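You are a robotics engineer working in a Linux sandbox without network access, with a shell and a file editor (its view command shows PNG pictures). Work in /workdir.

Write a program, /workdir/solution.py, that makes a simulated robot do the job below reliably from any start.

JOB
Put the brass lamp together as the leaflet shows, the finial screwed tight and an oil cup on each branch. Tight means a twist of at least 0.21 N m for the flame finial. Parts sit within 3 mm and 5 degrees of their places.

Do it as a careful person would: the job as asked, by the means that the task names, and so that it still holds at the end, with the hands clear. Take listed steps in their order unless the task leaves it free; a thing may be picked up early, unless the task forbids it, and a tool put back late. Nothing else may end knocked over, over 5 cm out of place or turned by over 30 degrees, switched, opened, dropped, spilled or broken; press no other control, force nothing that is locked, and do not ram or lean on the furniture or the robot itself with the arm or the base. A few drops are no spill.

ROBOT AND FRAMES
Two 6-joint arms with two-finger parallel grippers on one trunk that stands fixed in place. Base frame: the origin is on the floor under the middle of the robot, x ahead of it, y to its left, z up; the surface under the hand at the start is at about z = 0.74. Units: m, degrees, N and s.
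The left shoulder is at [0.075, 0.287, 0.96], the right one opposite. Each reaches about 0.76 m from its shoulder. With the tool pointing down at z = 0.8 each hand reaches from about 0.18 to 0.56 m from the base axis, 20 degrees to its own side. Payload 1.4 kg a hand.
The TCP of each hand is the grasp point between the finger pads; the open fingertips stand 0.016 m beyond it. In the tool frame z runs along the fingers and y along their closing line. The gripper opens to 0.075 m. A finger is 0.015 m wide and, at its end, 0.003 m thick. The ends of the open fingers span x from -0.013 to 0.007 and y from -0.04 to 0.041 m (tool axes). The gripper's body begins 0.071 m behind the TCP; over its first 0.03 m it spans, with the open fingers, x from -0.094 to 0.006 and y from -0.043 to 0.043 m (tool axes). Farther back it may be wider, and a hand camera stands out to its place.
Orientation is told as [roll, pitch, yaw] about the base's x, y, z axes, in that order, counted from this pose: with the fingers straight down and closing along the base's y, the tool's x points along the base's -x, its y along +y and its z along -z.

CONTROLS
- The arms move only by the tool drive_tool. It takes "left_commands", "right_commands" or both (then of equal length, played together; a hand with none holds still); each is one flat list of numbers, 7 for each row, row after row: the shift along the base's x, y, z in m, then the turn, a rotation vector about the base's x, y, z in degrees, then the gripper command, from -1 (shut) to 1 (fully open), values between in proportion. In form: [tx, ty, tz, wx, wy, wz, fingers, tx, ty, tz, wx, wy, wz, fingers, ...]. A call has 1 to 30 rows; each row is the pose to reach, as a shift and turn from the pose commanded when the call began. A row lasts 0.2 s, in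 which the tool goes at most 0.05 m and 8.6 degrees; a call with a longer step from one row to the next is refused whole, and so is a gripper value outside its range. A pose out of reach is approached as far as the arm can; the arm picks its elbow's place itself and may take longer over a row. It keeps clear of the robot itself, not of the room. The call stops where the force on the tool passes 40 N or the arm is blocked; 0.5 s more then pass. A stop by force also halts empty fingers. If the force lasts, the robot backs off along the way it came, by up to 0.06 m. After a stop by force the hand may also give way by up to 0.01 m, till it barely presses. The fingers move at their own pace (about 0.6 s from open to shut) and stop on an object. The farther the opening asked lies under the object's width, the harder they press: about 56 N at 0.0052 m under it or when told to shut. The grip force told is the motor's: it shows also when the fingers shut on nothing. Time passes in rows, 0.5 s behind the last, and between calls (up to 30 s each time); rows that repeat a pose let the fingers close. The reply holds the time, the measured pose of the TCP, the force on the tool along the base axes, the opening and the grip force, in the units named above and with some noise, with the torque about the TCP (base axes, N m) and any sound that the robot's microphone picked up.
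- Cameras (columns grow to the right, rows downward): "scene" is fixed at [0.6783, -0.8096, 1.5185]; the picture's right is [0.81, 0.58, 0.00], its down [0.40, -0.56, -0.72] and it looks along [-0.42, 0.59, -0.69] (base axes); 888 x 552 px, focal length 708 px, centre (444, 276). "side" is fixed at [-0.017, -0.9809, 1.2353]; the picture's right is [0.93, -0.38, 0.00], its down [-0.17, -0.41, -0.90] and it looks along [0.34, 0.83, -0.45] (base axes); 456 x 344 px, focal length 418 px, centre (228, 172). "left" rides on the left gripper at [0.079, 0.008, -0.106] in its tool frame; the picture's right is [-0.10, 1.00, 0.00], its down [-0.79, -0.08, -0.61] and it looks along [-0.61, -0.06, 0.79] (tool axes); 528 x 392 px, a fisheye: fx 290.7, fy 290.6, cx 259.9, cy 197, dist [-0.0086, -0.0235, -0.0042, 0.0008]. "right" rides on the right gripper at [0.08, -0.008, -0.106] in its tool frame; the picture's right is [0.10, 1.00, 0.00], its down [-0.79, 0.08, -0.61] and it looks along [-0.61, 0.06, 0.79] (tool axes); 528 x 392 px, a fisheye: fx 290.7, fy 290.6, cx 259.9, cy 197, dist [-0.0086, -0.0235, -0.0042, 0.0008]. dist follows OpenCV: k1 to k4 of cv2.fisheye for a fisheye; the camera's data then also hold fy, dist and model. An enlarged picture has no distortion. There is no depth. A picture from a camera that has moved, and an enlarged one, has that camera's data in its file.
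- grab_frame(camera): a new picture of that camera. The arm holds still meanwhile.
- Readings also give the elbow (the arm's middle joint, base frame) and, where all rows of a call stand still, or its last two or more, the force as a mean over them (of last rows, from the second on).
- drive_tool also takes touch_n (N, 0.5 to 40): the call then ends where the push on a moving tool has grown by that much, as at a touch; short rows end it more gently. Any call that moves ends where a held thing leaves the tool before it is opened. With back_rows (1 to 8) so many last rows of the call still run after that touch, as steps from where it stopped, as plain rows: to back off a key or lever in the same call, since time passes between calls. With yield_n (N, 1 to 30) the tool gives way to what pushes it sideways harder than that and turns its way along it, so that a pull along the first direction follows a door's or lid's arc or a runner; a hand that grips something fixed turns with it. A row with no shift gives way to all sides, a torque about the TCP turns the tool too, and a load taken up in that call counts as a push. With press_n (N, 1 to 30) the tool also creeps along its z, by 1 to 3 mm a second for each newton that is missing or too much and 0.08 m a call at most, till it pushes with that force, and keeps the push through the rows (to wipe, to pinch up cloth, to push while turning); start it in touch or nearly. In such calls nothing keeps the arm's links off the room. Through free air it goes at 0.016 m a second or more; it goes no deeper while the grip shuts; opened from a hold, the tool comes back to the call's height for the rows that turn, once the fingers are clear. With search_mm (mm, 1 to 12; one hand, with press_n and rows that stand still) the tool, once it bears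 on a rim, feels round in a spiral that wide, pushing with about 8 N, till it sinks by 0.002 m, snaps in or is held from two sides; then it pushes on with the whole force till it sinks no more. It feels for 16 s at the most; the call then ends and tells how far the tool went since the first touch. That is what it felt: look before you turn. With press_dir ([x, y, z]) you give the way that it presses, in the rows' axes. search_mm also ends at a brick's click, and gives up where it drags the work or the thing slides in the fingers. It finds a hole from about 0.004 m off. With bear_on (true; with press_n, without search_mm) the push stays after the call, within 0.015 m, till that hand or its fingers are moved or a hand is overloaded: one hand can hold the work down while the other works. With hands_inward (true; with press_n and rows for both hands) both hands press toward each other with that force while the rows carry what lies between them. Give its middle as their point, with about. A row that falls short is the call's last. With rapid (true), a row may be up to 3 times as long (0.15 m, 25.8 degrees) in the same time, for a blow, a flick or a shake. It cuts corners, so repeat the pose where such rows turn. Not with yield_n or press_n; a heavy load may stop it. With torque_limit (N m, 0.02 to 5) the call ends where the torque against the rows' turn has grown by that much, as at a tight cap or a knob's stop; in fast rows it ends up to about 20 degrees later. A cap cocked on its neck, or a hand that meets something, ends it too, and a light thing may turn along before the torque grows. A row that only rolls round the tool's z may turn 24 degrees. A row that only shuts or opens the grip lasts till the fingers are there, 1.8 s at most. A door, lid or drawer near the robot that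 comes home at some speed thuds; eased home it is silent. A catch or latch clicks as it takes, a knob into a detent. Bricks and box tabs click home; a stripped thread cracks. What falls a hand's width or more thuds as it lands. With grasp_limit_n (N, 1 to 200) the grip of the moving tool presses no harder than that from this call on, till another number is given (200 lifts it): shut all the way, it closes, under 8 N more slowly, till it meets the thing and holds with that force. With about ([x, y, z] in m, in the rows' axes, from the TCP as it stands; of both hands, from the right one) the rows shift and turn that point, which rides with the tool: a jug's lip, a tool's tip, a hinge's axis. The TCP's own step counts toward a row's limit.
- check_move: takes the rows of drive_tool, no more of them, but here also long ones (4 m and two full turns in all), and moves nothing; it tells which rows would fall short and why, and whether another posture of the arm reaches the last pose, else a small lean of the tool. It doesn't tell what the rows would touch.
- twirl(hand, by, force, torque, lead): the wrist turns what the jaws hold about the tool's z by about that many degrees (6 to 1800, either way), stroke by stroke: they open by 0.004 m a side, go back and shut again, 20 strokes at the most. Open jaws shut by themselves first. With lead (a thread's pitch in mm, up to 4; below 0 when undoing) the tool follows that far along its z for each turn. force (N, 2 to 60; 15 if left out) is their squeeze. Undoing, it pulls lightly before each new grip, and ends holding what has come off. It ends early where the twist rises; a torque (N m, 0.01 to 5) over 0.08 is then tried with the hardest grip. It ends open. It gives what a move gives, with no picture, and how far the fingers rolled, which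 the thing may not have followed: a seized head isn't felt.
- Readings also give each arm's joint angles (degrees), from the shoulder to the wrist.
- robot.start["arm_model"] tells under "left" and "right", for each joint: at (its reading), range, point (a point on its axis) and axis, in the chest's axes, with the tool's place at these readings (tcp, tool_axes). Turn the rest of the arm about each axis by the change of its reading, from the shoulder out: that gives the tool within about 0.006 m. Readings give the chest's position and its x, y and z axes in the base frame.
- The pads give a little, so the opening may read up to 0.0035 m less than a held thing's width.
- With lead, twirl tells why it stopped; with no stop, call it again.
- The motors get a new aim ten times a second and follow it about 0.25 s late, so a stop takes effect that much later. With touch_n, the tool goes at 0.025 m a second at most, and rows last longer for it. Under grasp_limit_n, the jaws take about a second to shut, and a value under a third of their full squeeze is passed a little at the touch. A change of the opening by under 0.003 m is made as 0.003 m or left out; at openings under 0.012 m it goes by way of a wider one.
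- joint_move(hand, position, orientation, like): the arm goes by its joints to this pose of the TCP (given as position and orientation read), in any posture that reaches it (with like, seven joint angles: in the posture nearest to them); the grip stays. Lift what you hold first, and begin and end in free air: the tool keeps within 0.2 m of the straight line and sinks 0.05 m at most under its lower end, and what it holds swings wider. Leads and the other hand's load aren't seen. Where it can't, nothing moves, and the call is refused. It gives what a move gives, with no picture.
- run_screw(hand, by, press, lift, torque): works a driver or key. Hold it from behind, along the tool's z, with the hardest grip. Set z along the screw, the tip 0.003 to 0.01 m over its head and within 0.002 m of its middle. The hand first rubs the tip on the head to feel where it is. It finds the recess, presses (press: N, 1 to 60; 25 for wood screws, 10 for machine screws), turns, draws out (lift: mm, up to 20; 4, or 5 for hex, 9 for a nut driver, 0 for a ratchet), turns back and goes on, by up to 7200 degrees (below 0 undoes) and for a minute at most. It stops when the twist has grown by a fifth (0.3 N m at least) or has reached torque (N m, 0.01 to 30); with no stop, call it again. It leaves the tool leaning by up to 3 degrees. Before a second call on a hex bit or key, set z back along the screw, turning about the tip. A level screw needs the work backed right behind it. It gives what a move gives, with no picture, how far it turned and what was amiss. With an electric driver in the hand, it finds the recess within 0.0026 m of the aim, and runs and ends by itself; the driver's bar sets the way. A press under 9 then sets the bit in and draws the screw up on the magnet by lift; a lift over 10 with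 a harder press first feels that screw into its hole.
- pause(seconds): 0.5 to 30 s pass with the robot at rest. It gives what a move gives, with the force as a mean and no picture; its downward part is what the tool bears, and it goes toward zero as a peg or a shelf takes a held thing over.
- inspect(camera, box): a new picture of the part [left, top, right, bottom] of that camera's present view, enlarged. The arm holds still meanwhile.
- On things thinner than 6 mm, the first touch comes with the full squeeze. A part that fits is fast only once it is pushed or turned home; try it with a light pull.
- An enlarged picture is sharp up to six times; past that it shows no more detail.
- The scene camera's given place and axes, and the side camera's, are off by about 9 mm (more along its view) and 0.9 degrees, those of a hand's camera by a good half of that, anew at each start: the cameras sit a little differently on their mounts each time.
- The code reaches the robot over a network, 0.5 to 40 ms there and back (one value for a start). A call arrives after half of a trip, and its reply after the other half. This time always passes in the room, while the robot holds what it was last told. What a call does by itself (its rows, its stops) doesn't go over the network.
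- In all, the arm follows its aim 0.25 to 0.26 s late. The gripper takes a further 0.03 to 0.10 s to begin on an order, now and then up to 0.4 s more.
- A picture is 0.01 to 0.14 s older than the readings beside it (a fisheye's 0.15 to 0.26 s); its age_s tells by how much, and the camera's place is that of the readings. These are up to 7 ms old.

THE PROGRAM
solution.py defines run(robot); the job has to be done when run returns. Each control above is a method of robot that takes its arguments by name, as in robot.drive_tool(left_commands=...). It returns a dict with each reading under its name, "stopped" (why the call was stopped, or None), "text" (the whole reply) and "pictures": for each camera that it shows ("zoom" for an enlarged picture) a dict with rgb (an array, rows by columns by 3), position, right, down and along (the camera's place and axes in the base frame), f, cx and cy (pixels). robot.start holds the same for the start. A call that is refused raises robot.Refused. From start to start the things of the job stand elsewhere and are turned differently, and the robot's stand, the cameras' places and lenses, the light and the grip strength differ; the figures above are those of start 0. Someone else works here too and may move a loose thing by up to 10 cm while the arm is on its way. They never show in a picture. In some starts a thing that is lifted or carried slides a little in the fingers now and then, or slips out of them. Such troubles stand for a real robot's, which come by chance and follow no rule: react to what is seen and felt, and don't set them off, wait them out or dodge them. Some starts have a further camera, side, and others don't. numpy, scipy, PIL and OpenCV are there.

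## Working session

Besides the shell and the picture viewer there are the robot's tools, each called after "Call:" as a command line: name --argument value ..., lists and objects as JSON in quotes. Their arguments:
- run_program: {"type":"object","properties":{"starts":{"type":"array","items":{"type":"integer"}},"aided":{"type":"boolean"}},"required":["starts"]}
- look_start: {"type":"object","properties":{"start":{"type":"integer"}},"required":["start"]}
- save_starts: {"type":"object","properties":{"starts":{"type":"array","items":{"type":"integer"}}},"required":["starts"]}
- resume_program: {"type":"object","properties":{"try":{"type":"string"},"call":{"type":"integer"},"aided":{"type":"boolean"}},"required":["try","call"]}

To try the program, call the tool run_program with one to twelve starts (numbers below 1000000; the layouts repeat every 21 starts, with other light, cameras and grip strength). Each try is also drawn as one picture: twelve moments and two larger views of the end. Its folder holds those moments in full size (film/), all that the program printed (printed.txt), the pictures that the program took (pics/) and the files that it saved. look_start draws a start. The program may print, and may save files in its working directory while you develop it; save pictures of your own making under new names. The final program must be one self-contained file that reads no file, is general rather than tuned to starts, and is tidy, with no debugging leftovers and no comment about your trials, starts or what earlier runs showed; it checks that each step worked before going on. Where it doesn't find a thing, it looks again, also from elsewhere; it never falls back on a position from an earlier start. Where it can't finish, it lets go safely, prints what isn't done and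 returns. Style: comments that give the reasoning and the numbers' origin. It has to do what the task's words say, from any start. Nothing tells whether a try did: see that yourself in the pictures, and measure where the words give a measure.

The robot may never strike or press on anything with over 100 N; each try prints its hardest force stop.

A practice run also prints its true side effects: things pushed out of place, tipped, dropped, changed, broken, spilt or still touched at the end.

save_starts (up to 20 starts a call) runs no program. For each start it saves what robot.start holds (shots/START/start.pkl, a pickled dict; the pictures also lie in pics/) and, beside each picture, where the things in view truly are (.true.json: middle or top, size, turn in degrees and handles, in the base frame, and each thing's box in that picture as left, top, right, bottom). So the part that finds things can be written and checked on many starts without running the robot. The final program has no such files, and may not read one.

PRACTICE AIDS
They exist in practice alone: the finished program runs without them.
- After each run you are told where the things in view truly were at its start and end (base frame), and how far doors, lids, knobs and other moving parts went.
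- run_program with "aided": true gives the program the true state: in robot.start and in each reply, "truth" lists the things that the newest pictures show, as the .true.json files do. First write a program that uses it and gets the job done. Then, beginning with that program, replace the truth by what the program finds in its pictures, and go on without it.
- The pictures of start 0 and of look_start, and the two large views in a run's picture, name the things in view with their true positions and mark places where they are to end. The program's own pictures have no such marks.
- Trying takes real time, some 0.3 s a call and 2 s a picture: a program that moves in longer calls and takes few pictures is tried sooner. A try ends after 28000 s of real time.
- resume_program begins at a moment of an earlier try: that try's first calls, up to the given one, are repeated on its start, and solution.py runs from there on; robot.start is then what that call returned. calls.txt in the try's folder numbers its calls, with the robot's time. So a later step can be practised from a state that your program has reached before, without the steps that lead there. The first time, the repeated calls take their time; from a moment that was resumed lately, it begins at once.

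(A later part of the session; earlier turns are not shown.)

View /workdir/v/p.png

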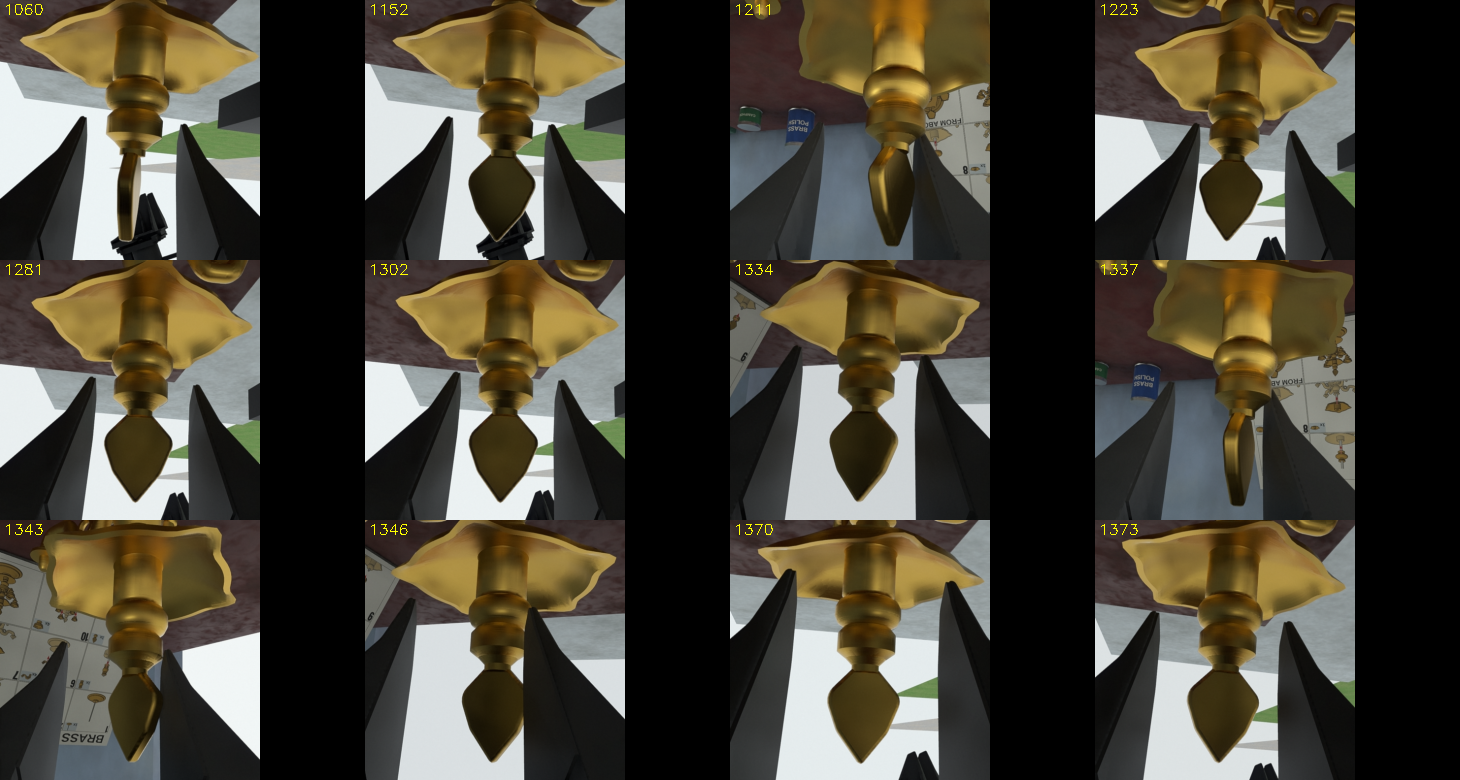

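```bash
cd /workdir; wc -l src/*.py; ls runs | tail -20; ls tools
```

```text
   225 src/arm.py
    46 src/arm0.py
    95 src/belief.py
   195 src/bench.py
    40 src/dev.py
    14 src/dims.py
   191 src/edges.py
    63 src/exp.py
   289 src/finding.py
   251 src/fit.py
    83 src/grips.py
   271 src/job.py
   145 src/kin.py
    15 src/main.py
    79 src/models.py
   416 src/moves.py
   127 src/plan.py
   193 src/shapes.py
   136 src/space.py
   202 src/turns.py
    51 src/view.py
  3127 total
027_start65
027_start66
027_start67
027_start68
027_start69
027_start70
027_start71
027_start72
028_start73
028_start74
028_start75
028_start76
028_start77
028_start78
028_start79
028_start80
028_start81
028_start82
028_start83
028_start84
__pycache__
ck.py
dbg.py
dry.py
dryall.sh
ed
fits.py
g.sh
kin_old.py
l.sh
mont.py
ov.py
parfit.py
pc.py
pics.py
pp.py
rect.py
sim0.py
sol_full.py
sub.py
t1.py
t10.py
t11.py
t12.py
t13.py
t2.py
t3.py
t4.py
t5.py
t6.py
t7.py
t8.py
t9.py
t9b.py
tw.py
wt.py
```

```bash
cd /workdir/src; cat kin.py arm.py
```

```text
import copy
from collections import Counter
from contextlib import contextmanager, suppress
from functools import partial
from itertools import product

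import cv2
import numpy as np
from scipy.spatial import ConvexHull, cKDTree
from scipy.spatial.transform import Rotation

TABLE = 0.74                        # height of the table top, from the task
UP = np.array([0.0, 0.0, 1.0])
DOWN = np.diag([-1.0, 1.0, -1.0])   # the tool's axes at orientation [0, 0, 0]
SIDES = ('left', 'right')


class Trouble(Exception):
    """A step did not work out. The caller may try it another way."""


# --- Poses: 4 x 4 matrices, alone or in stacks ---------------------------------------------------------------

def norm(v):
    return np.linalg.norm(v, axis=-1)


def unit(v):
    v = np.asarray(v, float)
    return v / (norm(v)[..., None] + 1e-12)


def rot(v):
    """Rotation matrix of a rotation vector in radians."""
    v = np.asarray(v, float)
    a = np.sqrt((v * v).sum(-1))[..., None, None] + 1e-9
    K = np.zeros(v.shape + (3,))
    K[..., [2, 0, 1], [1, 2, 0]], K[..., [1, 2, 0], [2, 0, 1]] = v, -v
    return np.eye(3) + np.sin(a) / a * K + (1 - np.cos(a)) / (a * a) * (K @ K)


def rotvec(R):
    return Rotation.from_matrix(R).as_rotvec()


def turn(axis, degrees):
    return rot(unit(axis) * np.radians(degrees)[..., None])


def angle(a, b):
    """Degrees between two directions."""
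    return np.degrees(np.arccos(np.clip((unit(a) * unit(b)).sum(-1), -1, 1)))


def heading(v):
    return np.degrees(np.arctan2(v[..., 1], v[..., 0]))


def pose(R=np.eye(3), p=(0, 0, 0)):
    T = np.zeros(np.broadcast_shapes(np.shape(R)[:-2], np.shape(p)[:-1]) + (4, 4))
    T[..., :3, :3], T[..., :3, 3], T[..., 3, 3] = R, p, 1
    return T


def inv(T):
    back = np.swapaxes(T[..., :3, :3], -1, -2)
    return pose(back, -(back @ T[..., :3, 3:])[..., 0])


def apply(T, points):
    """The points (one, or a list) as each of the poses carries them."""
    points = np.asarray(points)
    return points @ np.swapaxes(T[..., :3, :3], -1, -2) + (T[..., None, :3, 3] if points.ndim > 1 else T[..., :3, 3])


def shifted(T, by):
    return pose(T[..., :3, :3], T[..., :3, 3] + by)


def about(point, R):
    """The turn R about a point."""
    return pose(R, point - R @ point)


def tilted(azimuth, tilt):
    """The tool leaning by tilt from straight down, its fingers toward azimuth and its camera underneath."""
    return turn(UP, azimuth) @ turn([0, -1, 0], tilt) @ DOWN


# --- The arms' geometry, in closed form: lengths and joint ranges as robot.start['arm_model'] gives them -----

SHOULDER = {'left': np.array([0.06, 0.3, 0.96]), 'right': np.array([0.06, -0.3, 0.96])}
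MIRROR = {'left': -1.0, 'right': 1.0}
UPPER, FORE, FORE_BEND, WRIST = 0.264, 0.2523, np.radians(13.76), 0.074
TCP = np.array([0.044, 0.0, 0.1663])        # from the wrist's middle, in tool axes
Q_LOW = np.array([-148, -88, 2, -88, 2, -118.0])
Q_HIGH = np.array([173, 118, 175, 88, 178, 118.0])


def forward(side, q):
    """For six joint angles: the tool's pose, a point on each joint's axis, and these axes."""
    s = MIRROR[side]
    a = np.moveaxis(np.radians(q), -1, 0)[..., None]
    out = np.cos(a[0]) * [1, 0, 0] + np.sin(a[0]) * [0, s, 0]
    across = np.cross(UP, out)

    def link(pitch):
        return out * np.sin(pitch) + UP * np.cos(pitch)

    shoulder = SHOULDER[side] + 0.02 * out
    elbow = shoulder + UPPER * link(a[1])
    knuckle = elbow + FORE * link(a[1] + a[2] - FORE_BEND)
    u, w = link(a[1] + a[2] + a[3]), link(a[1] + a[2] + a[3] + np.pi / 2)
    wrist = knuckle + WRIST * u
    z = u * np.sin(a[4]) + s * across * np.cos(a[4])
    x = w * np.cos(a[5]) + s * np.cross(z, w) * np.sin(a[5])
    R = np.stack([x, np.cross(z, x), z], -1)
    return (pose(R, wrist + R @ TCP), np.stack([SHOULDER[side] + 0 * out, shoulder, elbow, knuckle, wrist, wrist], -2),
            np.stack([s * UP + 0 * out, across, across, across, s * w, s * z], -2))


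def inverse(side, T):
    """Joint angles for a tool pose, and the room left: degrees to a joint's end or mm to full stretch."""
    s = MIRROR[side]
    R = T[..., :3, :3]
    W = T[..., :3, 3] - R @ TCP - SHOULDER[side]
    out = unit(W * [1, 1, 0])
    x, z = R[..., 0], R[..., 2]
    sideways = np.arcsin(np.clip((z * np.cross(UP, out)).sum(-1), -1, 1))
    pitch = np.arctan2((z * out).sum(-1), z[..., 2])
    pitch = np.where(pitch < -np.pi / 3, pitch + 2 * np.pi, pitch)
    w = out * np.cos(pitch)[..., None] - UP * np.sin(pitch)[..., None]
    roll = np.arctan2((x * np.cross(z, w)).sum(-1), (x * w).sum(-1))
    r, v = norm(W[..., :2]) - 0.02 - WRIST * np.sin(pitch), W[..., 2] - WRIST * np.cos(pitch)
    span = np.hypot(r, v)
    bend = np.arccos(np.clip((span ** 2 - UPPER ** 2 - FORE ** 2) / (2 * UPPER * FORE), -1, 1))
    lift = np.arctan2(r, v) - np.arctan2(FORE * np.sin(bend), UPPER + FORE * np.cos(bend))
    q = np.degrees(np.stack([s * np.arctan2(W[..., 1], W[..., 0]), lift, bend + FORE_BEND,
                             pitch - lift - bend - FORE_BEND, np.pi / 2 - s * sideways, s * roll], -1))
    return q, np.minimum(np.minimum(q - Q_LOW, Q_HIGH - q).min(-1), (UPPER + FORE - span) * 1000)


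def read_pose(reply, side):
    R = Rotation.from_euler('xyz', reply[side + '_orientation'], degrees=True).as_matrix() @ DOWN
    return pose(R, reply[side + '_position'])
from edges import *


# --- The arms ------------------------------------------------------------------------------------------------

# N, going by how far each part bends the arm
WEIGHT = {'dish': 1.8, 'stout': 1.45, 'ring': 3.0, 'slim': 1.2, 'branch': 1.0, 'bowl': 1.9, 'bead': 0.65, 'finial': 0.8, 'cup': 0.7}


def finger_balls():
    """Balls that fill one finger, as x, y, z, radius in m, with y counted from the middle of the shut jaws."""
    cuts = np.array(DIMS['finger'])[::-1]
    balls = []
    for z in (14.8, 12.5, 9.5, 6, 2, -3, -9, -16, -24, -33, -43, -53):
        front, back, gap, thick = (np.interp(z, cuts[:, 0], cuts[:, k]) for k in range(1, 5))
        r = thick / 2
        count = int((front - back - 2 * r) / max(3, 1.6 * r)) + 2
        balls += [(x, gap + r, z, r) for x in np.linspace(front - r, back + r, count)]
    return np.array(balls) / 1000


FINGER_BALLS = finger_balls()
# The rails and the motor of the gripper, then the camera on its stalk; the task gives the outer measures.
PALM_BALLS = np.array([(x, y, -72, 15) for x in (-81, -56, -31, -6) for y in (-35, -12, 12, 35)]
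                      + [(-44, 0, z, 36) for z in (-108, -138, -168)] + [(-82, 0, -105, 20)]
                      + [(x, 0, -117, 10) for x in (0, 16, 32, 48, 64)] + [(85, 0, -115, 20)]) / 1000
TIPS = np.tile(FINGER_BALLS[:, 2] > -0.03, 2)
SHUT_BALLS = np.vstack([FINGER_BALLS, FINGER_BALLS * [1, -1, 1, 1], PALM_BALLS])
JAW = np.r_[np.repeat([0.5, -0.5], len(FINGER_BALLS)), np.zeros(len(PALM_BALLS))]


def hand_balls(T, width):
    """Centres and radii of the gripper's balls at given poses and openings: the two fingers first."""
    return apply(T, SHUT_BALLS[:, :3]) + (np.asarray(width)[..., None] * JAW)[..., None] * T[..., None, :3, 1], SHUT_BALLS[:, 3]


def link_balls(side, q):
    """Centres and radii of balls round the links, sized from pictures of the robot."""
    _, points, axes = forward(side, q)
    _, shoulder, elbow, knuckle, wrist, _ = np.moveaxis(points, -2, 0)
    balls = [(wrist, 0.042), (wrist - 0.065 * axes[..., 4, :], 0.046), (knuckle, 0.052), (elbow, 0.058)]
    balls += [(elbow + (knuckle - elbow) * t, 0.05) for t in (0.2, 0.4, 0.6, 0.8)]
    balls += [(shoulder + (elbow - shoulder) * t, r) for t, r in ((0, 0.055), (0.27, 0.044), (0.52, 0.042), (0.77, 0.042))]
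    return np.stack([c for c, _ in balls], -2), np.array([r for _, r in balls])


def between(poses, shift, degrees):
    """The way from the first pose through the others, in steps of at most that shift (m) and turn."""
    rows = []
    for here, ahead in zip(poses, poses[1:]):
        step = difference(ahead, here)
        count = int(max(norm(step[:3]) / shift, np.degrees(norm(step[3:])) / degrees)) + 1
        rows += [nudged(here, step * k / count) for k in range(1, count + 1)]
    return rows


class Arm:
    """One arm: its motion, and its true tool pose T as the filter's correction of the reading."""
    # Doubts of the joints' zeros, of the gripper's seat on the wrist, and of the sag and play that change as
    # the arm moves. The task puts the whole at some millimetres and 2 to 6 degrees.
    ZEROS, SEAT, PLAY = np.radians(0.8), doubt(0.004, 3), doubt(0.001, 0.25)
    # Degrees by which each link is measured to trail its aim. In the first joint, which no weight holds to one
    # side, part of that is backlash: the readings do not show it, though it is 2.5 mm at the tool.
    FRICTION, BACKLASH = np.array([0.27, 0.23, 0.23, 0.22, 0.16, 0.15]), 0.15
    STIFFNESS = np.radians([80, 80, 80, 10, 10, 10])    # N m a degree, measured: 3 N bend the arm by 0.02 m
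    SAG = np.array([0.5, 0.7, 0.7, 1.5, 1.2, 0.8])      # the most degrees that this leaves unexplained

    def __init__(self, bench, side):
        self.bench, self.side = bench, side
        self.index, self.errors = bench.belief.enrol(self, 18), np.zeros(18)
        self.loose = slice(self.index.stop - 6, self.index.stop)
        blocks = np.eye(6) * self.ZEROS ** 2, self.SEAT, self.PLAY
        bench.belief.cov[self.index, self.index] = sum(np.kron(np.diag(k), C) for k, C in zip(np.eye(3), blocks))
        self.read = self.command = read_pose(bench.robot.start, side)
        self.swivel = inverse(side, self.read)[0][0]
        self.note(bench.robot.start)
        self.opening, self.sag = self.width, np.zeros(6)
        self.held = self.pad = self.span = None
        self.lens = View(bench.robot.start['pictures'][side])
        self.camera = Frame(bench.belief, self.lens.read, doubt(0.0045, 0.3), self)

    def basis(self, q):
        """How each of the errors moves the tool at these joint angles."""
        T, points, axes = forward(self.side, q)
        return np.hstack([np.vstack([np.cross(axes, T[:3, 3] - points).T, axes.T]),
                          np.kron(np.eye(2), T[:3, :3]), np.eye(6)])

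    def nudge(self, x):
        self.errors = self.errors + x
        self.T = nudged(self.read, self.slopes @ self.errors)

    def motion(self, at):
        J = np.zeros((6, len(self.bench.belief.cov)))
        J[:, self.index] = lever(at - self.T[:3, 3]) @ self.slopes
        return J

    def loosen(self, cov):
        self.bench.belief.cov[self.loose, self.loose] += cov

    def note(self, reply):
        """Take in a reading. What was learned of the sag and play fades over about 0.1 m or 30 degrees."""
        self.width, self.force = reply[self.side + '_grip_width'], np.array(reply[self.side + '_contact_force'])
        self.twist = reply[self.side + '_ft_torque'][2]
        self.q = inverse(self.side, read_pose(reply, self.side))[0]
        self.q[0] = self.swivel = np.clip(self.swivel, self.q[0] - self.BACKLASH, self.q[0] + self.BACKLASH)
        before, self.read = self.read, forward(self.side, self.q)[0]
        self.slopes = self.basis(self.q)
        moved = difference(self.read, before)
        moved = norm(moved[:3]) / 0.1 + norm(moved[3:]) / 0.5
        kept = np.exp(-moved)
        self.bench.belief.cov[self.loose] *= kept
        self.bench.belief.cov[:, self.loose] *= kept
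        backlash = self.slopes[:, 0] * np.radians(self.BACKLASH) * (min(moved / 0.01, 1) * 0.3 + 0.5 * (1 - kept))
        self.loosen((1 - kept ** 2) * self.PLAY + np.outer(backlash, backlash))
        self.nudge(np.r_[np.zeros(12), (kept - 1) * self.errors[12:]])

    def reach(self, T):
        """Joint angles and room left for true tool poses, taking the arm's error to be as it is here."""
        return inverse(self.side, T @ inv(self.T) @ self.read)

    def posed(self, q):
        return forward(self.side, q)[0] @ inv(self.read) @ self.T

    def aim(self, T):
        """The reading at which the tool truly has the pose T."""
        return nudged(T, -self.basis(self.reach(T)[0]) @ self.errors)

    def balls(self, q=None, width=None):
        """Centres and radii of the balls of the hand and the links, now or at given joint angles."""
        hand = hand_balls(self.T if q is None else self.posed(q), self.width if width is None else width)
        links = link_balls(self.side, self.q if q is None else q)
        return np.concatenate([hand[0], links[0]], -2), np.r_[hand[1], links[1]]

    def droop(self, q):
        """Degrees by which the joints give under the part in the hand."""
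        if not self.holds():
            return 0 * q
        T, points, axes = forward(self.side, q)
        middle = apply(T @ self.held.frame.local, self.held.shape.centre)
        return WEIGHT[self.held.kind] * (axes * np.cross(UP, middle[..., None, :] - points)).sum(-1) / self.STIFFNESS

    def unbent(self):
        """The commanded pose at which the arm would stand as it does, if it touched nothing."""
        return forward(self.side, self.q - self.sag - self.droop(self.q))[0]

    def send(self, rows, **options):
        """One call of the drive, through the poses."""
        bench, steps = self.bench, np.array([difference(T, self.command) for T in rows])
        grip = np.full(len(rows), np.clip(self.opening / 0.0375 - 1, -1, 1))
        order = {self.side + '_commands': np.column_stack([steps[:, :3], np.degrees(steps[:, 3:]), grip]).ravel().tolist()}
        # A row that falls short would move the commanded pose without a word, so the robot is asked first.
        if np.abs(steps).max() > 0.005 and any('short' in key for key in bench.call('check_move', **order)):
            log('SHORT', bench.robot.last['text'], len(rows), self.q, inverse(self.side, rows[-1]))  # DEV
            raise Trouble(f'the {self.side} arm would fall short')
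        reply = bench.call('drive_tool', **order, **options)
        for arm in bench.arms:
            arm.note(reply)
        self.command = self.unbent() if reply['stopped'] else rows[-1]
        if reply['stopped']:
            raise Trouble(f'the {self.side} arm was stopped: {reply["stopped"]}')

    def play(self, poses, **options):
        """Command the poses in turn, in rows that keep within 0.05 m and 8.6 degrees, and come to rest:
        the arm trails by 0.25 s, and a picture may be as much older than its readings."""
        rows = between([self.command, *poses], 0.045, 7.5)
        rows += rows[-1:] * 2
        while rows:
            turns = [norm(difference(T, self.command)[3:]) for T in rows[:30]]
            count = np.argmax(np.append(turns, np.inf) > 2.5)
            self.send(rows[:count], **options)
            rows = rows[count:]
        for _ in range(2):
            behind = difference(self.unbent(), self.command)
            if norm(behind[:3]) < 0.025 and norm(behind[3:]) < 0.12:
                return
            log('astray', self.side, behind * 1000, self.force, self.q)  # DEV
            self.send([self.command] * 5)
        raise Trouble(f'the {self.side} arm is held up')

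    def steer(self, q, free=True):
        """Go through the postures, each joint aimed ahead by its friction and above by its sag.

        The sag is learned only in free air; in touch, what the tool falls short by tells the push."""
        way = np.clip(np.diff(q, axis=0, prepend=[self.q]) / 0.15, -1, 1)
        aims = q - self.sag - self.droop(q) + self.FRICTION * way
        for swivel in q[:, 0]:
            self.swivel = np.clip(self.swivel, swivel - self.BACKLASH, swivel + self.BACKLASH)
        self.play(forward(self.side, aims)[0])
        if free:
            behind = self.q - aims[-1] - self.droop(self.q)
            DEV.bend(self, behind, way[-1], len(q))  # DEV
            trust = (0.8 if len(q) > 4 else 0.4) * (np.abs(way[-1]) == 1)
            self.sag += trust * (behind + self.FRICTION * way[-1] - self.sag)
            self.sag = np.clip(np.clip(self.sag, behind - 2 * self.FRICTION, behind + 2 * self.FRICTION), -self.SAG, self.SAG)

    def follow(self, poses, pace=0.015, free=True):
        """Go straight from one true pose to the next, at most pace (m) in a row."""
        q, room = inverse(self.side, np.array(between([self.read, *map(self.aim, poses)], pace, 330 * pace)))
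        if room.min() < min(-1, room[0]):
            raise Trouble(f'a pose is out of the {self.side} arm\'s reach')
        self.steer(q, free)

    def settle(self, T, within, tries=4):
        """Go to a pose close by, and again if the tool is not within so many m of it."""
        for _ in range(tries):
            error = difference(T, self.T)
            if norm(error[:3]) < within and norm(error[3:]) < 0.008 + within * 4:
                return
            self.follow([T])
            log('      settle', difference(T, self.T) * 1000, self.sag * 10)  # DEV

    def holds(self):
        """Whether the fingers still stand about as far apart as when they took the thing."""
        return self.held is not None and self.width > 0.6 * self.span

    def relax(self):
        """Stop pushing: aim the arm at where it is."""
        self.steer(self.q[None], free=False)

    def grip(self, opening, force=None):
        """Set the opening; with a force, shut on a thing."""
        if opening and self.holds():
            raise Trouble(f'the {self.side} hand is not free')
        self.opening = opening
        self.play([self.command], **({'grasp_limit_n': force} if force else {}))
```

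```bash
cd /workdir/src; cat view.py shapes.py dims.py models.py belief.py
```

```text
from kin import *


def sample(image, px):
    """The image's values at the pixels; outside it, zero."""
    x, y = np.moveaxis(np.rint(px).astype(int), -1, 0)
    h, w = image.shape
    return image[np.clip(y, 0, h - 1), np.clip(x, 0, w - 1)] * ((x >= 0) & (x < w) & (y >= 0) & (y < h))


class View:
    """One picture with its lens."""

    def __init__(self, pic):
        self.rgb = pic['rgb']
        self.h, self.w = self.rgb.shape[:2]
        U, _, Vt = np.linalg.svd(np.stack([pic['right'], pic['down'], pic['along']], 1))
        self.read = pose(U @ Vt, pic['position'])
        self.f, self.c = pic['f'], np.array([pic['cx'], pic['cy']])
        self.dist = pic.get('dist')
        if self.dist is None:
            self.c = self.c - 0.5
        self.levels = []

    def level(self, k):
        """The picture, smoothed against grain and halved k times."""
        while len(self.levels) <= k:
            self.levels.append(cv2.pyrDown(self.levels[-1]) if self.levels else
                               cv2.GaussianBlur(self.rgb.astype(np.float32), (0, 0), 0.8))
        return self.levels[k]

    def project(self, P):
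        """Pixels of points given in the camera's axes."""
        if self.dist is None:
            return P[..., :2] / np.maximum(P[..., 2:], 1e-3) * self.f + self.c
        r = np.hypot(P[..., 0], P[..., 1]) + 1e-9
        a = np.minimum(np.arctan2(r, P[..., 2]), 1.45)
        k, b = self.dist, a * a
        return P[..., :2] * (self.f * a * (1 + b * (k[0] + b * (k[1] + b * (k[2] + b * k[3])))) / r)[..., None] + self.c

    def rays(self, px):
        m = (np.asarray(px, float) - self.c) / self.f
        if self.dist is not None:
            d = np.hypot(m[..., 0], m[..., 1]) + 1e-9
            a, k = d, self.dist
            for _ in range(8):
                b = a * a
                a = np.minimum(d / (1 + b * (k[0] + b * (k[1] + b * (k[2] + b * k[3])))), 1.45)
            m = m * (np.tan(a) / d)[..., None]
        v = np.concatenate([m, np.ones_like(m[..., :1])], -1)
        return v / np.linalg.norm(v, axis=-1, keepdims=True)
from view import *

BRASS, HOLE, CREASE, PLAIN = range(4)


class Shape:
    """A solid made of convex pieces, with the sharp edges that show inside its outline."""

    def __init__(self, kind=BRASS):
        self.kind = kind
        self.pts, self.hulls, self.lines = np.zeros((0, 3)), [], []
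        self.planes = self.cloud = None
        self.mouth = np.inf

    def points(self, mm):
        mm = np.asarray(mm, float)
        index = len(self.pts) + np.arange(mm.size // 3).reshape(mm.shape[:-1])
        self.pts = np.vstack([self.pts, mm.reshape(-1, 3) / 1000])
        return index

    def piece(self, mm):
        self.hulls.append(self.points(mm).ravel())
        return self

    def lathe(self, profile, at=(0, 0), n=36):
        """A turned body from (radius, height) pairs, cut into convex pieces at its hollows."""
        rings = self.points([circle(r, z, n, at) for r, z in profile])
        d = np.diff(np.array(profile, float), axis=0)
        hollows = 1 + np.flatnonzero(d[:-1, 0] * d[1:, 1] - d[:-1, 1] * d[1:, 0] < 0)
        cuts = [0, *hollows, len(profile) - 1]
        self.hulls += [rings[a:b + 1].ravel() for a, b in zip(cuts, cuts[1:])]
        return self

    def edge(self, mm, kind, facing=1):
        """A closed sharp edge, counter-clockwise from above, on a face that looks up (1) or down (-1)."""
        i = self.points(mm)[::facing]
        self.lines.append(np.stack([i, np.roll(i, -1), 0 * i + kind, 0 * i + facing], 1))
        return self

    def finish(self):
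        self.lines = np.vstack(self.lines) if self.lines else np.zeros((0, 4), int)
        self.centre = (self.pts.min(0) + self.pts.max(0)) / 2
        self.radius = np.linalg.norm(self.pts - self.centre, axis=1).max()
        self.detail = 0.0015 if self.kind == PLAIN else self.radius / 14
        return self

    def bounds(self):
        """Supporting planes of each piece: its own faces where they are few, else an even choice of them."""
        if self.planes is None:
            planes, balls = [], []
            for h in self.hulls:
                P = self.pts[h]
                hull = ConvexHull(P, qhull_options='QJ')
                tri = P[hull.simplices]
                area = np.linalg.norm(np.cross(tri[:, 1] - tri[:, 0], tri[:, 2] - tri[:, 0]), axis=1)
                normals = hull.equations[:, :3]
                chosen, near = [], np.full(len(normals), -1.0)
                for _ in range(48):
                    chosen.append(normals[np.argmax((1 - near) * area ** 0.25)])
                    near = np.maximum(near, normals @ chosen[-1])
                N = np.array(chosen)
                planes.append(np.column_stack([N, (P @ N.T).max(0)]))
                c = (P.min(0) + P.max(0)) / 2
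                balls.append([*c, np.linalg.norm(P - c, axis=1).max()])
            self.planes, self.balls = np.array(planes), np.array(balls)
        return self.planes, self.balls

    def skin(self):
        """Points about 2 mm apart on the surface. The mouths of the bowls stay open."""
        if self.cloud is None:
            step, found = max(0.002, self.radius / 25), []
            for h in self.hulls:
                hull = ConvexHull(self.pts[h], qhull_options='QJ')
                for corners in self.pts[h][hull.simplices]:
                    if np.abs(corners[:, 2] - self.mouth).max() > 0.0003:
                        n = int(norm(corners - np.roll(corners, 1, 0)).max() / step * 1.5) + 1
                        i, j = np.triu_indices(n + 1)
                        found.append(np.stack([i, j - i, n - j], 1) / n @ corners)
            found = np.vstack(found)
            self.cloud = found[np.unique(np.rint(found / step), axis=0, return_index=True)[1]]
        return self.cloud

    def hides(self, eye, X, margin):
        """Which of the points X the shape, grown by margin, hides from the eye (all in its own axes)."""
        out = np.zeros(len(X), bool)
        D = X - eye
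        L2 = (D * D).sum(1)
        c = self.centre - eye
        t = np.clip(D @ c / L2, 0, 1)
        if not (np.linalg.norm(D * t[:, None] - c, axis=1) < self.radius + margin).any():
            return out
        planes, balls = self.bounds()
        C = balls[:, :3] - eye
        along = D @ C.T
        t = np.clip(along / L2[:, None], 0, 1)
        i, h = np.nonzero((C * C).sum(1) - 2 * t * along + t * t * L2[:, None] < (balls[:, 3] + margin) ** 2)
        room = (planes[..., 3] + margin - planes[..., :3] @ eye)[h]
        rate = np.einsum('ijk,ik->ij', planes[h, :, :3], D[i])
        t = room / np.where(np.abs(rate) < 1e-12, 1e-12, rate)
        enter = np.where(rate < 0, t, 0).max(1)
        leave = np.where(rate >= 0, t, 1).min(1)
        out[i[enter < leave]] = True
        return out

    def flat(self, T, size):
        """Outline polygons and mask as a pinhole camera aimed at the shape sees them; T: shape in the camera."""
        P = apply(T, self.pts)
        z = unit(apply(T, self.centre))
        x = unit(np.cross([0, 1, 0], z))
        Q = P @ np.stack([x, np.cross(z, x), z], 1)
        U = Q[:, :2] / np.maximum(Q[:, 2:], 0.01)
        U -= U.min(0)
        U = (U * (size / U.max()) + 4).astype(np.float32)
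        mask = np.zeros((size + 9, size + 9), np.uint8)
        loops = [h[cv2.convexHull(U[h], returnPoints=False)[:, 0]] for h in self.hulls]
        fixed = (U * 16).astype(np.int32)
        for loop in loops:
            cv2.fillConvexPoly(mask, fixed[loop], 1, cv2.LINE_8, 4)
        return P, U, loops, mask

    def contour(self, view, T, count, ends=False):
        """About count points of the outline and as many again, at most, of the sharp edges.

        Gives their ends and share along the model's edges, their pixels, outward normals and kinds."""
        P, U, loops, mask = self.flat(T, 360)
        a, b = np.concatenate(loops), np.concatenate([np.roll(loop, -1) for loop in loops])
        i, t = spaced(np.linalg.norm(U[b] - U[a], axis=1), 1300 / count)
        a, b = a[i], b[i]
        d = U[b] - U[a]
        out = d[:, ::-1] * [1, -1] / np.linalg.norm(d, axis=1, keepdims=True)
        probe = np.rint(U[a] + d * t[:, None] + 2.0 * out).astype(int)
        keep = mask[probe[:, 1], probe[:, 0]] == 0
        a, b, t = a[keep], b[keep], t[keep]
        kind = np.full(len(a), self.kind)
        if len(self.lines):
            eye = inv(T)[:3, 3]
            sight = eye - self.pts[self.lines[:, 0]]
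            L = self.lines[sight[:, 2] * self.lines[:, 3] > 0.12 * np.linalg.norm(sight, axis=1)]
            if len(L):
                i, u = spaced(np.linalg.norm(U[L[:, 1]] - U[L[:, 0]], axis=1), 1000 / count)
                L = L[i]
                X = self.pts[L[:, 0]] * (1 - u[:, None]) + self.pts[L[:, 1]] * u[:, None]
                keep = ~self.hides(eye, X + np.outer(L[:, 3], [0, 0, 0.0004]), -0.0003)
                a, b = np.concatenate([a, L[keep, 1]]), np.concatenate([b, L[keep, 0]])
                t, kind = np.concatenate([t, 1 - u[keep]]), np.concatenate([kind, L[keep, 2]])
        D = P[b] - P[a]
        X = P[a] + D * t[:, None]
        px = view.project(X)
        d = view.project(X + 0.01 * D) - px
        normal = d[:, ::-1] * [1, -1] / (np.linalg.norm(d, axis=1, keepdims=True) + 1e-12)
        if ends: return a, b, t, px, normal, kind  # DEV
        return self.pts[a] * (1 - t[:, None]) + self.pts[b] * t[:, None], px, normal, kind


def spaced(lengths, step):
    """Evenly spaced places along a chain of edges: edge numbers and shares."""
    ends = np.cumsum(lengths)
    s = np.arange(step / 2, ends[-1], step)
    i = np.searchsorted(ends, s)
    return i, 1 - (ends[i] - s) / lengths[i]


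def circle(r, z, n=36, at=(0, 0)):
    a = np.arange(n) * 2 * np.pi / n
    return np.stack([at[0] + r * np.cos(a), at[1] + r * np.sin(a), 0 * a + z], 1)


def ball(r, n=60):
    z = 1 - (2 * np.arange(n) + 1) / n
    a = np.arange(n) * 2.399963
    return r * np.stack([np.sqrt(1 - z * z) * np.cos(a), np.sqrt(1 - z * z) * np.sin(a), z], 1)


def rounded_box(low, high, r):
    low, high = np.array(low, float), np.array(high, float)
    corner = np.array([[1, 0, 0], [0, 1, 0], [0, 0, 1], [.71, .71, 0], [.71, 0, .71], [0, .71, .71], [.58, .58, .58]])
    signs = np.array([[x, y, z] for x in (-1, 1) for y in (-1, 1) for z in (-1, 1)])
    return (low + high) / 2 + signs[:, None] * ((high - low) / 2 - r + r * corner)


def lobed(shape, levels, floor):
    """A five-lipped bowl. Each level: height, and the radii 0, 3, 12, 24 and 36 degrees from a lip."""
    angles = np.radians([0, 3, 12, 24, 36, 48, 60, 69] + 72 * np.arange(5)[:, None]).ravel()
    rings = []
    for z, *radii in levels:
        r = np.tile(np.array(radii)[[0, 1, 2, 3, 4, 3, 2, 1]], 5)
        rings.append(np.stack([r * np.cos(angles), r * np.sin(angles), 0 * r + z], 1))
    index = shape.points(rings)
    base = shape.points([circle(r, z, 20) for r, z in floor]).ravel()
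    shape.hulls.append(np.concatenate([base, index.reshape(-1, 5, 8)[:, :, 2:7].ravel()]))
    shape.hulls += [index[:, np.arange(8 * k - 2, 8 * k + 3)].ravel() for k in range(5)]
    shape.mouth = levels[-1][0] / 1000
    return shape.edge(rings[-1], CREASE)
DIMS = {
 'foot': [(74.7, 2.3), (74.89, 6.68), (64.0, 8.0), (61.0, 11.0), (60.01, 15.62), (48.25, 20.61), (34.14, 26.34), (19.0, 32.0), (19.0, 36.0), (22.48, 37.03), (21.05, 40.52)],
 'rod': [(3.97, 41.0), (3.98, 205.0), (3.97, 205.2), (3.8, 217.31), (2.93, 219.0)],
 'dish': [(10.0, 0.0), (27.0, 1.6), (41.0, 4.6), (49.94, 10.5), (50.07, 11.01), (12.0, 19.0), (11.0, 20.0), (4.48, 20.0)],
 'stout': [(10.46, -0.0), (11.48, 1.69), (9.9, 4.91), (7.25, 7.48), (11.09, 9.63), (10.05, 10.93), (16.59, 14.87), (19.36, 17.52), (4.52, 40.0)],
 'slim': [(10.47, -0.0), (11.48, 1.68), (8.04, 7.71), (7.9, 9.88), (11.04, 12.0), (8.74, 13.87), (11.25, 18.67), (13.19, 22.27), (4.52, 50.0)],
 'ring': [(28.99, 18.0), (12.14, 24.8), (4.83, 4.52)],
 'bead': [(9.88, 0.0), (13.37, 1.97), (14.94, 5.01), (14.91, 7.0), (4.56, 14.0)],
 'bowl': [(12.0, 0.0), (30.8, 3.0), (8.7, 42.5, 42.4, 38.8, 37.6, 37.2), (16.3, 51.7, 51.4, 45.1, 43.3, 43.3), (12.0, 25.0), (11.0, 26.0), (4.46, 26.0)],
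 'cup': [(11.61, 0.0), (12.21, 0.61), (8.72, 6.55), (8.38, 10.02), (15.78, 12.91), (16.14, 18.5, 19.59, 18.91, 18.99, 17.5), (28.0, 25.07, 24.86, 22.39, 21.48, 21.6), (3.8, 0.0)],
 'finial': [(11.65, -0.0), (13.06, 1.35), (12.85, 9.94), (7.67, 14.34), (6.08, 16.29), (5.88, 20.66), (6.5, 19.21), (15.14, 29.41), (15.51, 33.55), (10.54, 45.83), (0.83, 58.39), (3.0, 0.6), (4.47, 0.0)],
 'branch': [(5.91, 4.39, 16.0), (-3.83, 9.8, 5.78, 16.44), (4.98,), (3.87, 14.08), (10.59, 25.03), (15.86, 26.89), (26.6, 25.51), (36.23, 8.67), (45.08, 7.28), (54.52, 8.06), (59.06, 13.95), (59.91,), (6.0, 16.71), (9.93, 19.62), (9.95, 21.72), (3.97, 28.61), (2.6, 30.66), (19.79, 15.34, 6.99, 1.42)],
 'finger': [(16.0, 4.79, -4.66, 0.0, 1.8, 1.8), (14.4, 6.33, -6.33, -0.24, 2.72, 2.31), (-12.92, 6.59, -30.9, 0.69, 6.58, 4.0), (-35.0, 6.9, -52.97, 1.97, 14.29, 6.0), (-56.0, 8.22, -85.0, 2.88, 20.8, 10.0)],
}
from shapes import *
from dims import DIMS


def mirrored(half, height):
    return list(half) + [(r, height - z) for r, z in half[::-1]]


def bore(s, r, height):
    return s.edge(circle(r, height, 24), HOLE).edge(circle(r, 0, 24), HOLE, -1)


def build(name, d):
    s = Shape(PLAIN if name in ('rod', 'finger') else BRASS)
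    if name == 'foot':
        s.lathe(d, n=48).edge(circle(*d[-1]), CREASE)
    elif name == 'rod':
        s.lathe(d, n=24)
    elif name == 'dish':
        bore(s.lathe(d[:5], n=48).lathe([(d[5][0], 9), *d[5:7]]), d[7][0], 20).edge(circle(*d[4], 48), CREASE)
        s.mouth = d[4][1] / 1000
    elif name in ('stout', 'slim'):
        h = 40 if name == 'stout' else 50
        bore(s.lathe(mirrored(d[:-1], h)), d[-1][0], h)
    elif name == 'bead':
        bore(s.lathe(mirrored(d[:-1], 14)[:4] + mirrored(d[:-1], 14)[5:]), d[-1][0], 14)
    elif name == 'ring':
        (R, h), (r0, r1), (w, b) = d
        bore(s.lathe([(R, 0), (R, h)], n=48), b, h).edge(circle(R, h, 48), CREASE)
        for k in range(4):
            s.edge(np.array([[r0, -w, h], [r1, -w, h], [r1, w, h], [r0, w, h]]) @ turn(UP, 90 * k).T, HOLE)
    elif name == 'bowl':
        bore(lobed(s, d[2:4], d[:2]).lathe([(d[4][0], 16), *d[4:6]]), d[6][0], 26)
    elif name == 'cup':
        lobed(s.lathe(d[:4], n=24), d[5:7], d[3:5]).edge(circle(d[7][0], 0, 24), HOLE, -1)
    elif name == 'finial':
        s.lathe(d[:6]).edge(circle(d[12][0], 0, 24), HOLE, -1)
        t, c = d[11]
        s.piece([[sx * (w - k), sy * (t - c + k), z - k * (i == 4)] for i, (w, z) in enumerate(d[6:11])
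                 for k in (0, c) for sx in (-1, 1) for sy in (-1, 1)])
    elif name == 'branch':
        (a, b, depth), (x0, x1, w, h), (r,) = d[:3]
        s.piece(rounded_box((-a, -b, -depth), (a, b, 0), 1.2)).piece(rounded_box((x0, -w, 0), (x1, w, h), 1.5))
        joints = [s.points(ball(r) + [x, 0, z]) for x, z in d[3:11]]
        s.hulls += [np.concatenate(pair) for pair in zip(joints, joints[1:])]
        at = (d[11][0], 0)
        s.lathe(d[12:15], at, 24).lathe([(d[15][0], d[14][1]), *d[15:17]], at, 16)
        x, z, r, t = d[17]
        s.piece([circle(r, y, 16)[:, [0, 2, 1]] + [x, 0, z] for y in (-t, t)])
    elif name == 'finger':
        cuts = [s.points([[front, gap, z], [back, gap, z], [back, gap + u, z], [front, gap + t, z]])
                for z, front, back, gap, t, u in d]
        s.hulls += [np.concatenate(pair) for pair in zip(cuts, cuts[1:])]
    return s.finish()


def flipped(shape):
    """The mirror image across the plane y = 0."""
    s = Shape(shape.kind)
    s.pts, s.hulls = shape.pts * [1, -1, 1], shape.hulls
    return s.finish()


SHAPE = {name: build(name, d) for name, d in DIMS.items()}
SHAPE['thumb'] = flipped(SHAPE['finger'])
SHAPE['tip'] = Shape(PLAIN).lathe([(4.0, 185), *DIMS['rod'][2:]], n=24).finish()
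# Two things that are only in the way: the wooden block, and the leaflet, an A3 sheet that leans back by 30 degrees.
SHAPE['block'] = Shape(PLAIN).piece(rounded_box((-47.5, -95, 0), (47.5, 95, 18), 0.3)).finish()
SHAPE['leaflet'] = Shape(PLAIN).piece(rounded_box((0, -210, 4), (4, 210, 301), 0.3) @ turn([0, 1, 0], 30).T).finish()
SHAPE['palm'] = Shape(PLAIN).piece(rounded_box((-100, -62, -85), (12, 62, -50), 1)).finish()


def jaws(width):
    """Both fingers at an opening, as one shape."""
    s = Shape(PLAIN)
    for sign in (1, -1):
        s.hulls += [len(s.pts) + h for h in SHAPE['finger'].hulls]
        s.pts = np.vstack([s.pts, (SHAPE['finger'].pts + [0, width / 2, 0]) * [1, sign, 1]])
    return s.finish()
from models import *


# --- What is known of every pose, and how well ---------------------------------------------------------------

def doubt(shift, degrees, axes=np.eye(3)):
    """Covariance of a pose from its doubts (m, degrees) along the given axes."""
    C = np.zeros((6, 6))
    C[:3, :3] = axes * np.square(shift) @ axes.T
    C[3:, 3:] = axes * np.square(np.radians(degrees)) @ axes.T
    return C


def lever(r):
    """How the small motion (shift, turn) of one point shows at another, r away on the same body."""
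    J = np.eye(6)
    J[:3, 3:] = [[0, r[2], -r[1]], [-r[2], 0, r[0]], [r[1], -r[0], 0]]
    return J


def difference(T, base):
    return np.concatenate([T[:3, 3] - base[:3, 3], rotvec(T[:3, :3] @ base[:3, :3].T)])


def nudged(T, x):
    return pose(rot(x[3:]) @ T[:3, :3], T[:3, 3] + x[:3])


class Belief:
    """One Kalman filter over the cameras, the arms' errors and the parts.

    A picture only tells where a thing is against its camera. The filter shares each such reading out, so
    that a look at a known part also corrects the arm that carries the camera."""

    def __init__(self):
        self.members, self.cov = [], np.zeros((0, 0))

    def enrol(self, member, size):
        self.members.append(member)
        self.cov = np.pad(self.cov, (0, size))
        return slice(len(self.cov) - size, len(self.cov))

    def against(self, frame, other, at):
        """How the frame moves against the other (or the room) at a point, for each unknown."""
        return frame.motion(at) - (other.motion(at) if other else 0)

    def spread(self, frame, other, at):
        H = self.against(frame, other, at)
        return H @ self.cov @ H.T

    def learn(self, frame, other, T, A, b):
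        """Take in a reading: near the pose T, the frame's log likelihood has slope b and curvature A."""
        seen = inv(other.T) @ T
        moved = np.zeros(len(self.cov))
        for _ in range(3):
            H = self.against(frame, other, frame.T[:3, 3])
            gain = self.cov @ H.T @ np.linalg.inv(np.eye(6) + A @ H @ self.cov @ H.T)
            step = gain @ (b + A @ (difference(other.T @ seen, frame.T) + H @ moved)) - moved
            moved += step
            for member in self.members:
                member.nudge(step[member.index])
        self.cov = self.cov - gain @ A @ H @ self.cov
        self.cov = (self.cov + self.cov.T) / 2


class Frame:
    """A pose that rides on a parent frame, or stands in the room."""

    def __init__(self, belief, T, cov, parent=None):
        self.belief, self.index = belief, belief.enrol(self, 6)
        self.put(T, cov, parent)

    @property
    def T(self):
        return self.parent.T @ self.local if self.parent else self.local

    def axes(self):
        return np.kron(np.eye(2), self.parent.T[:3, :3] if self.parent else np.eye(3))

    def put(self, T, cov, parent=None):
        """Forget the past: the frame is at T with that doubt, both in base axes."""
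        self.parent, self.local = parent, inv(parent.T) @ T if parent else T.copy()
        self.belief.cov[self.index] = self.belief.cov[:, self.index] = 0
        self.loosen(cov)

    def loosen(self, cov):
        self.belief.cov[self.index, self.index] += self.axes().T @ cov @ self.axes()

    def nudge(self, x):
        self.local = nudged(self.local, x)

    def motion(self, at):
        J = self.parent.motion(at) if self.parent else np.zeros((6, len(self.belief.cov)))
        J[:, self.index] = lever(at - self.T[:3, 3]) @ self.axes()
        return J
```

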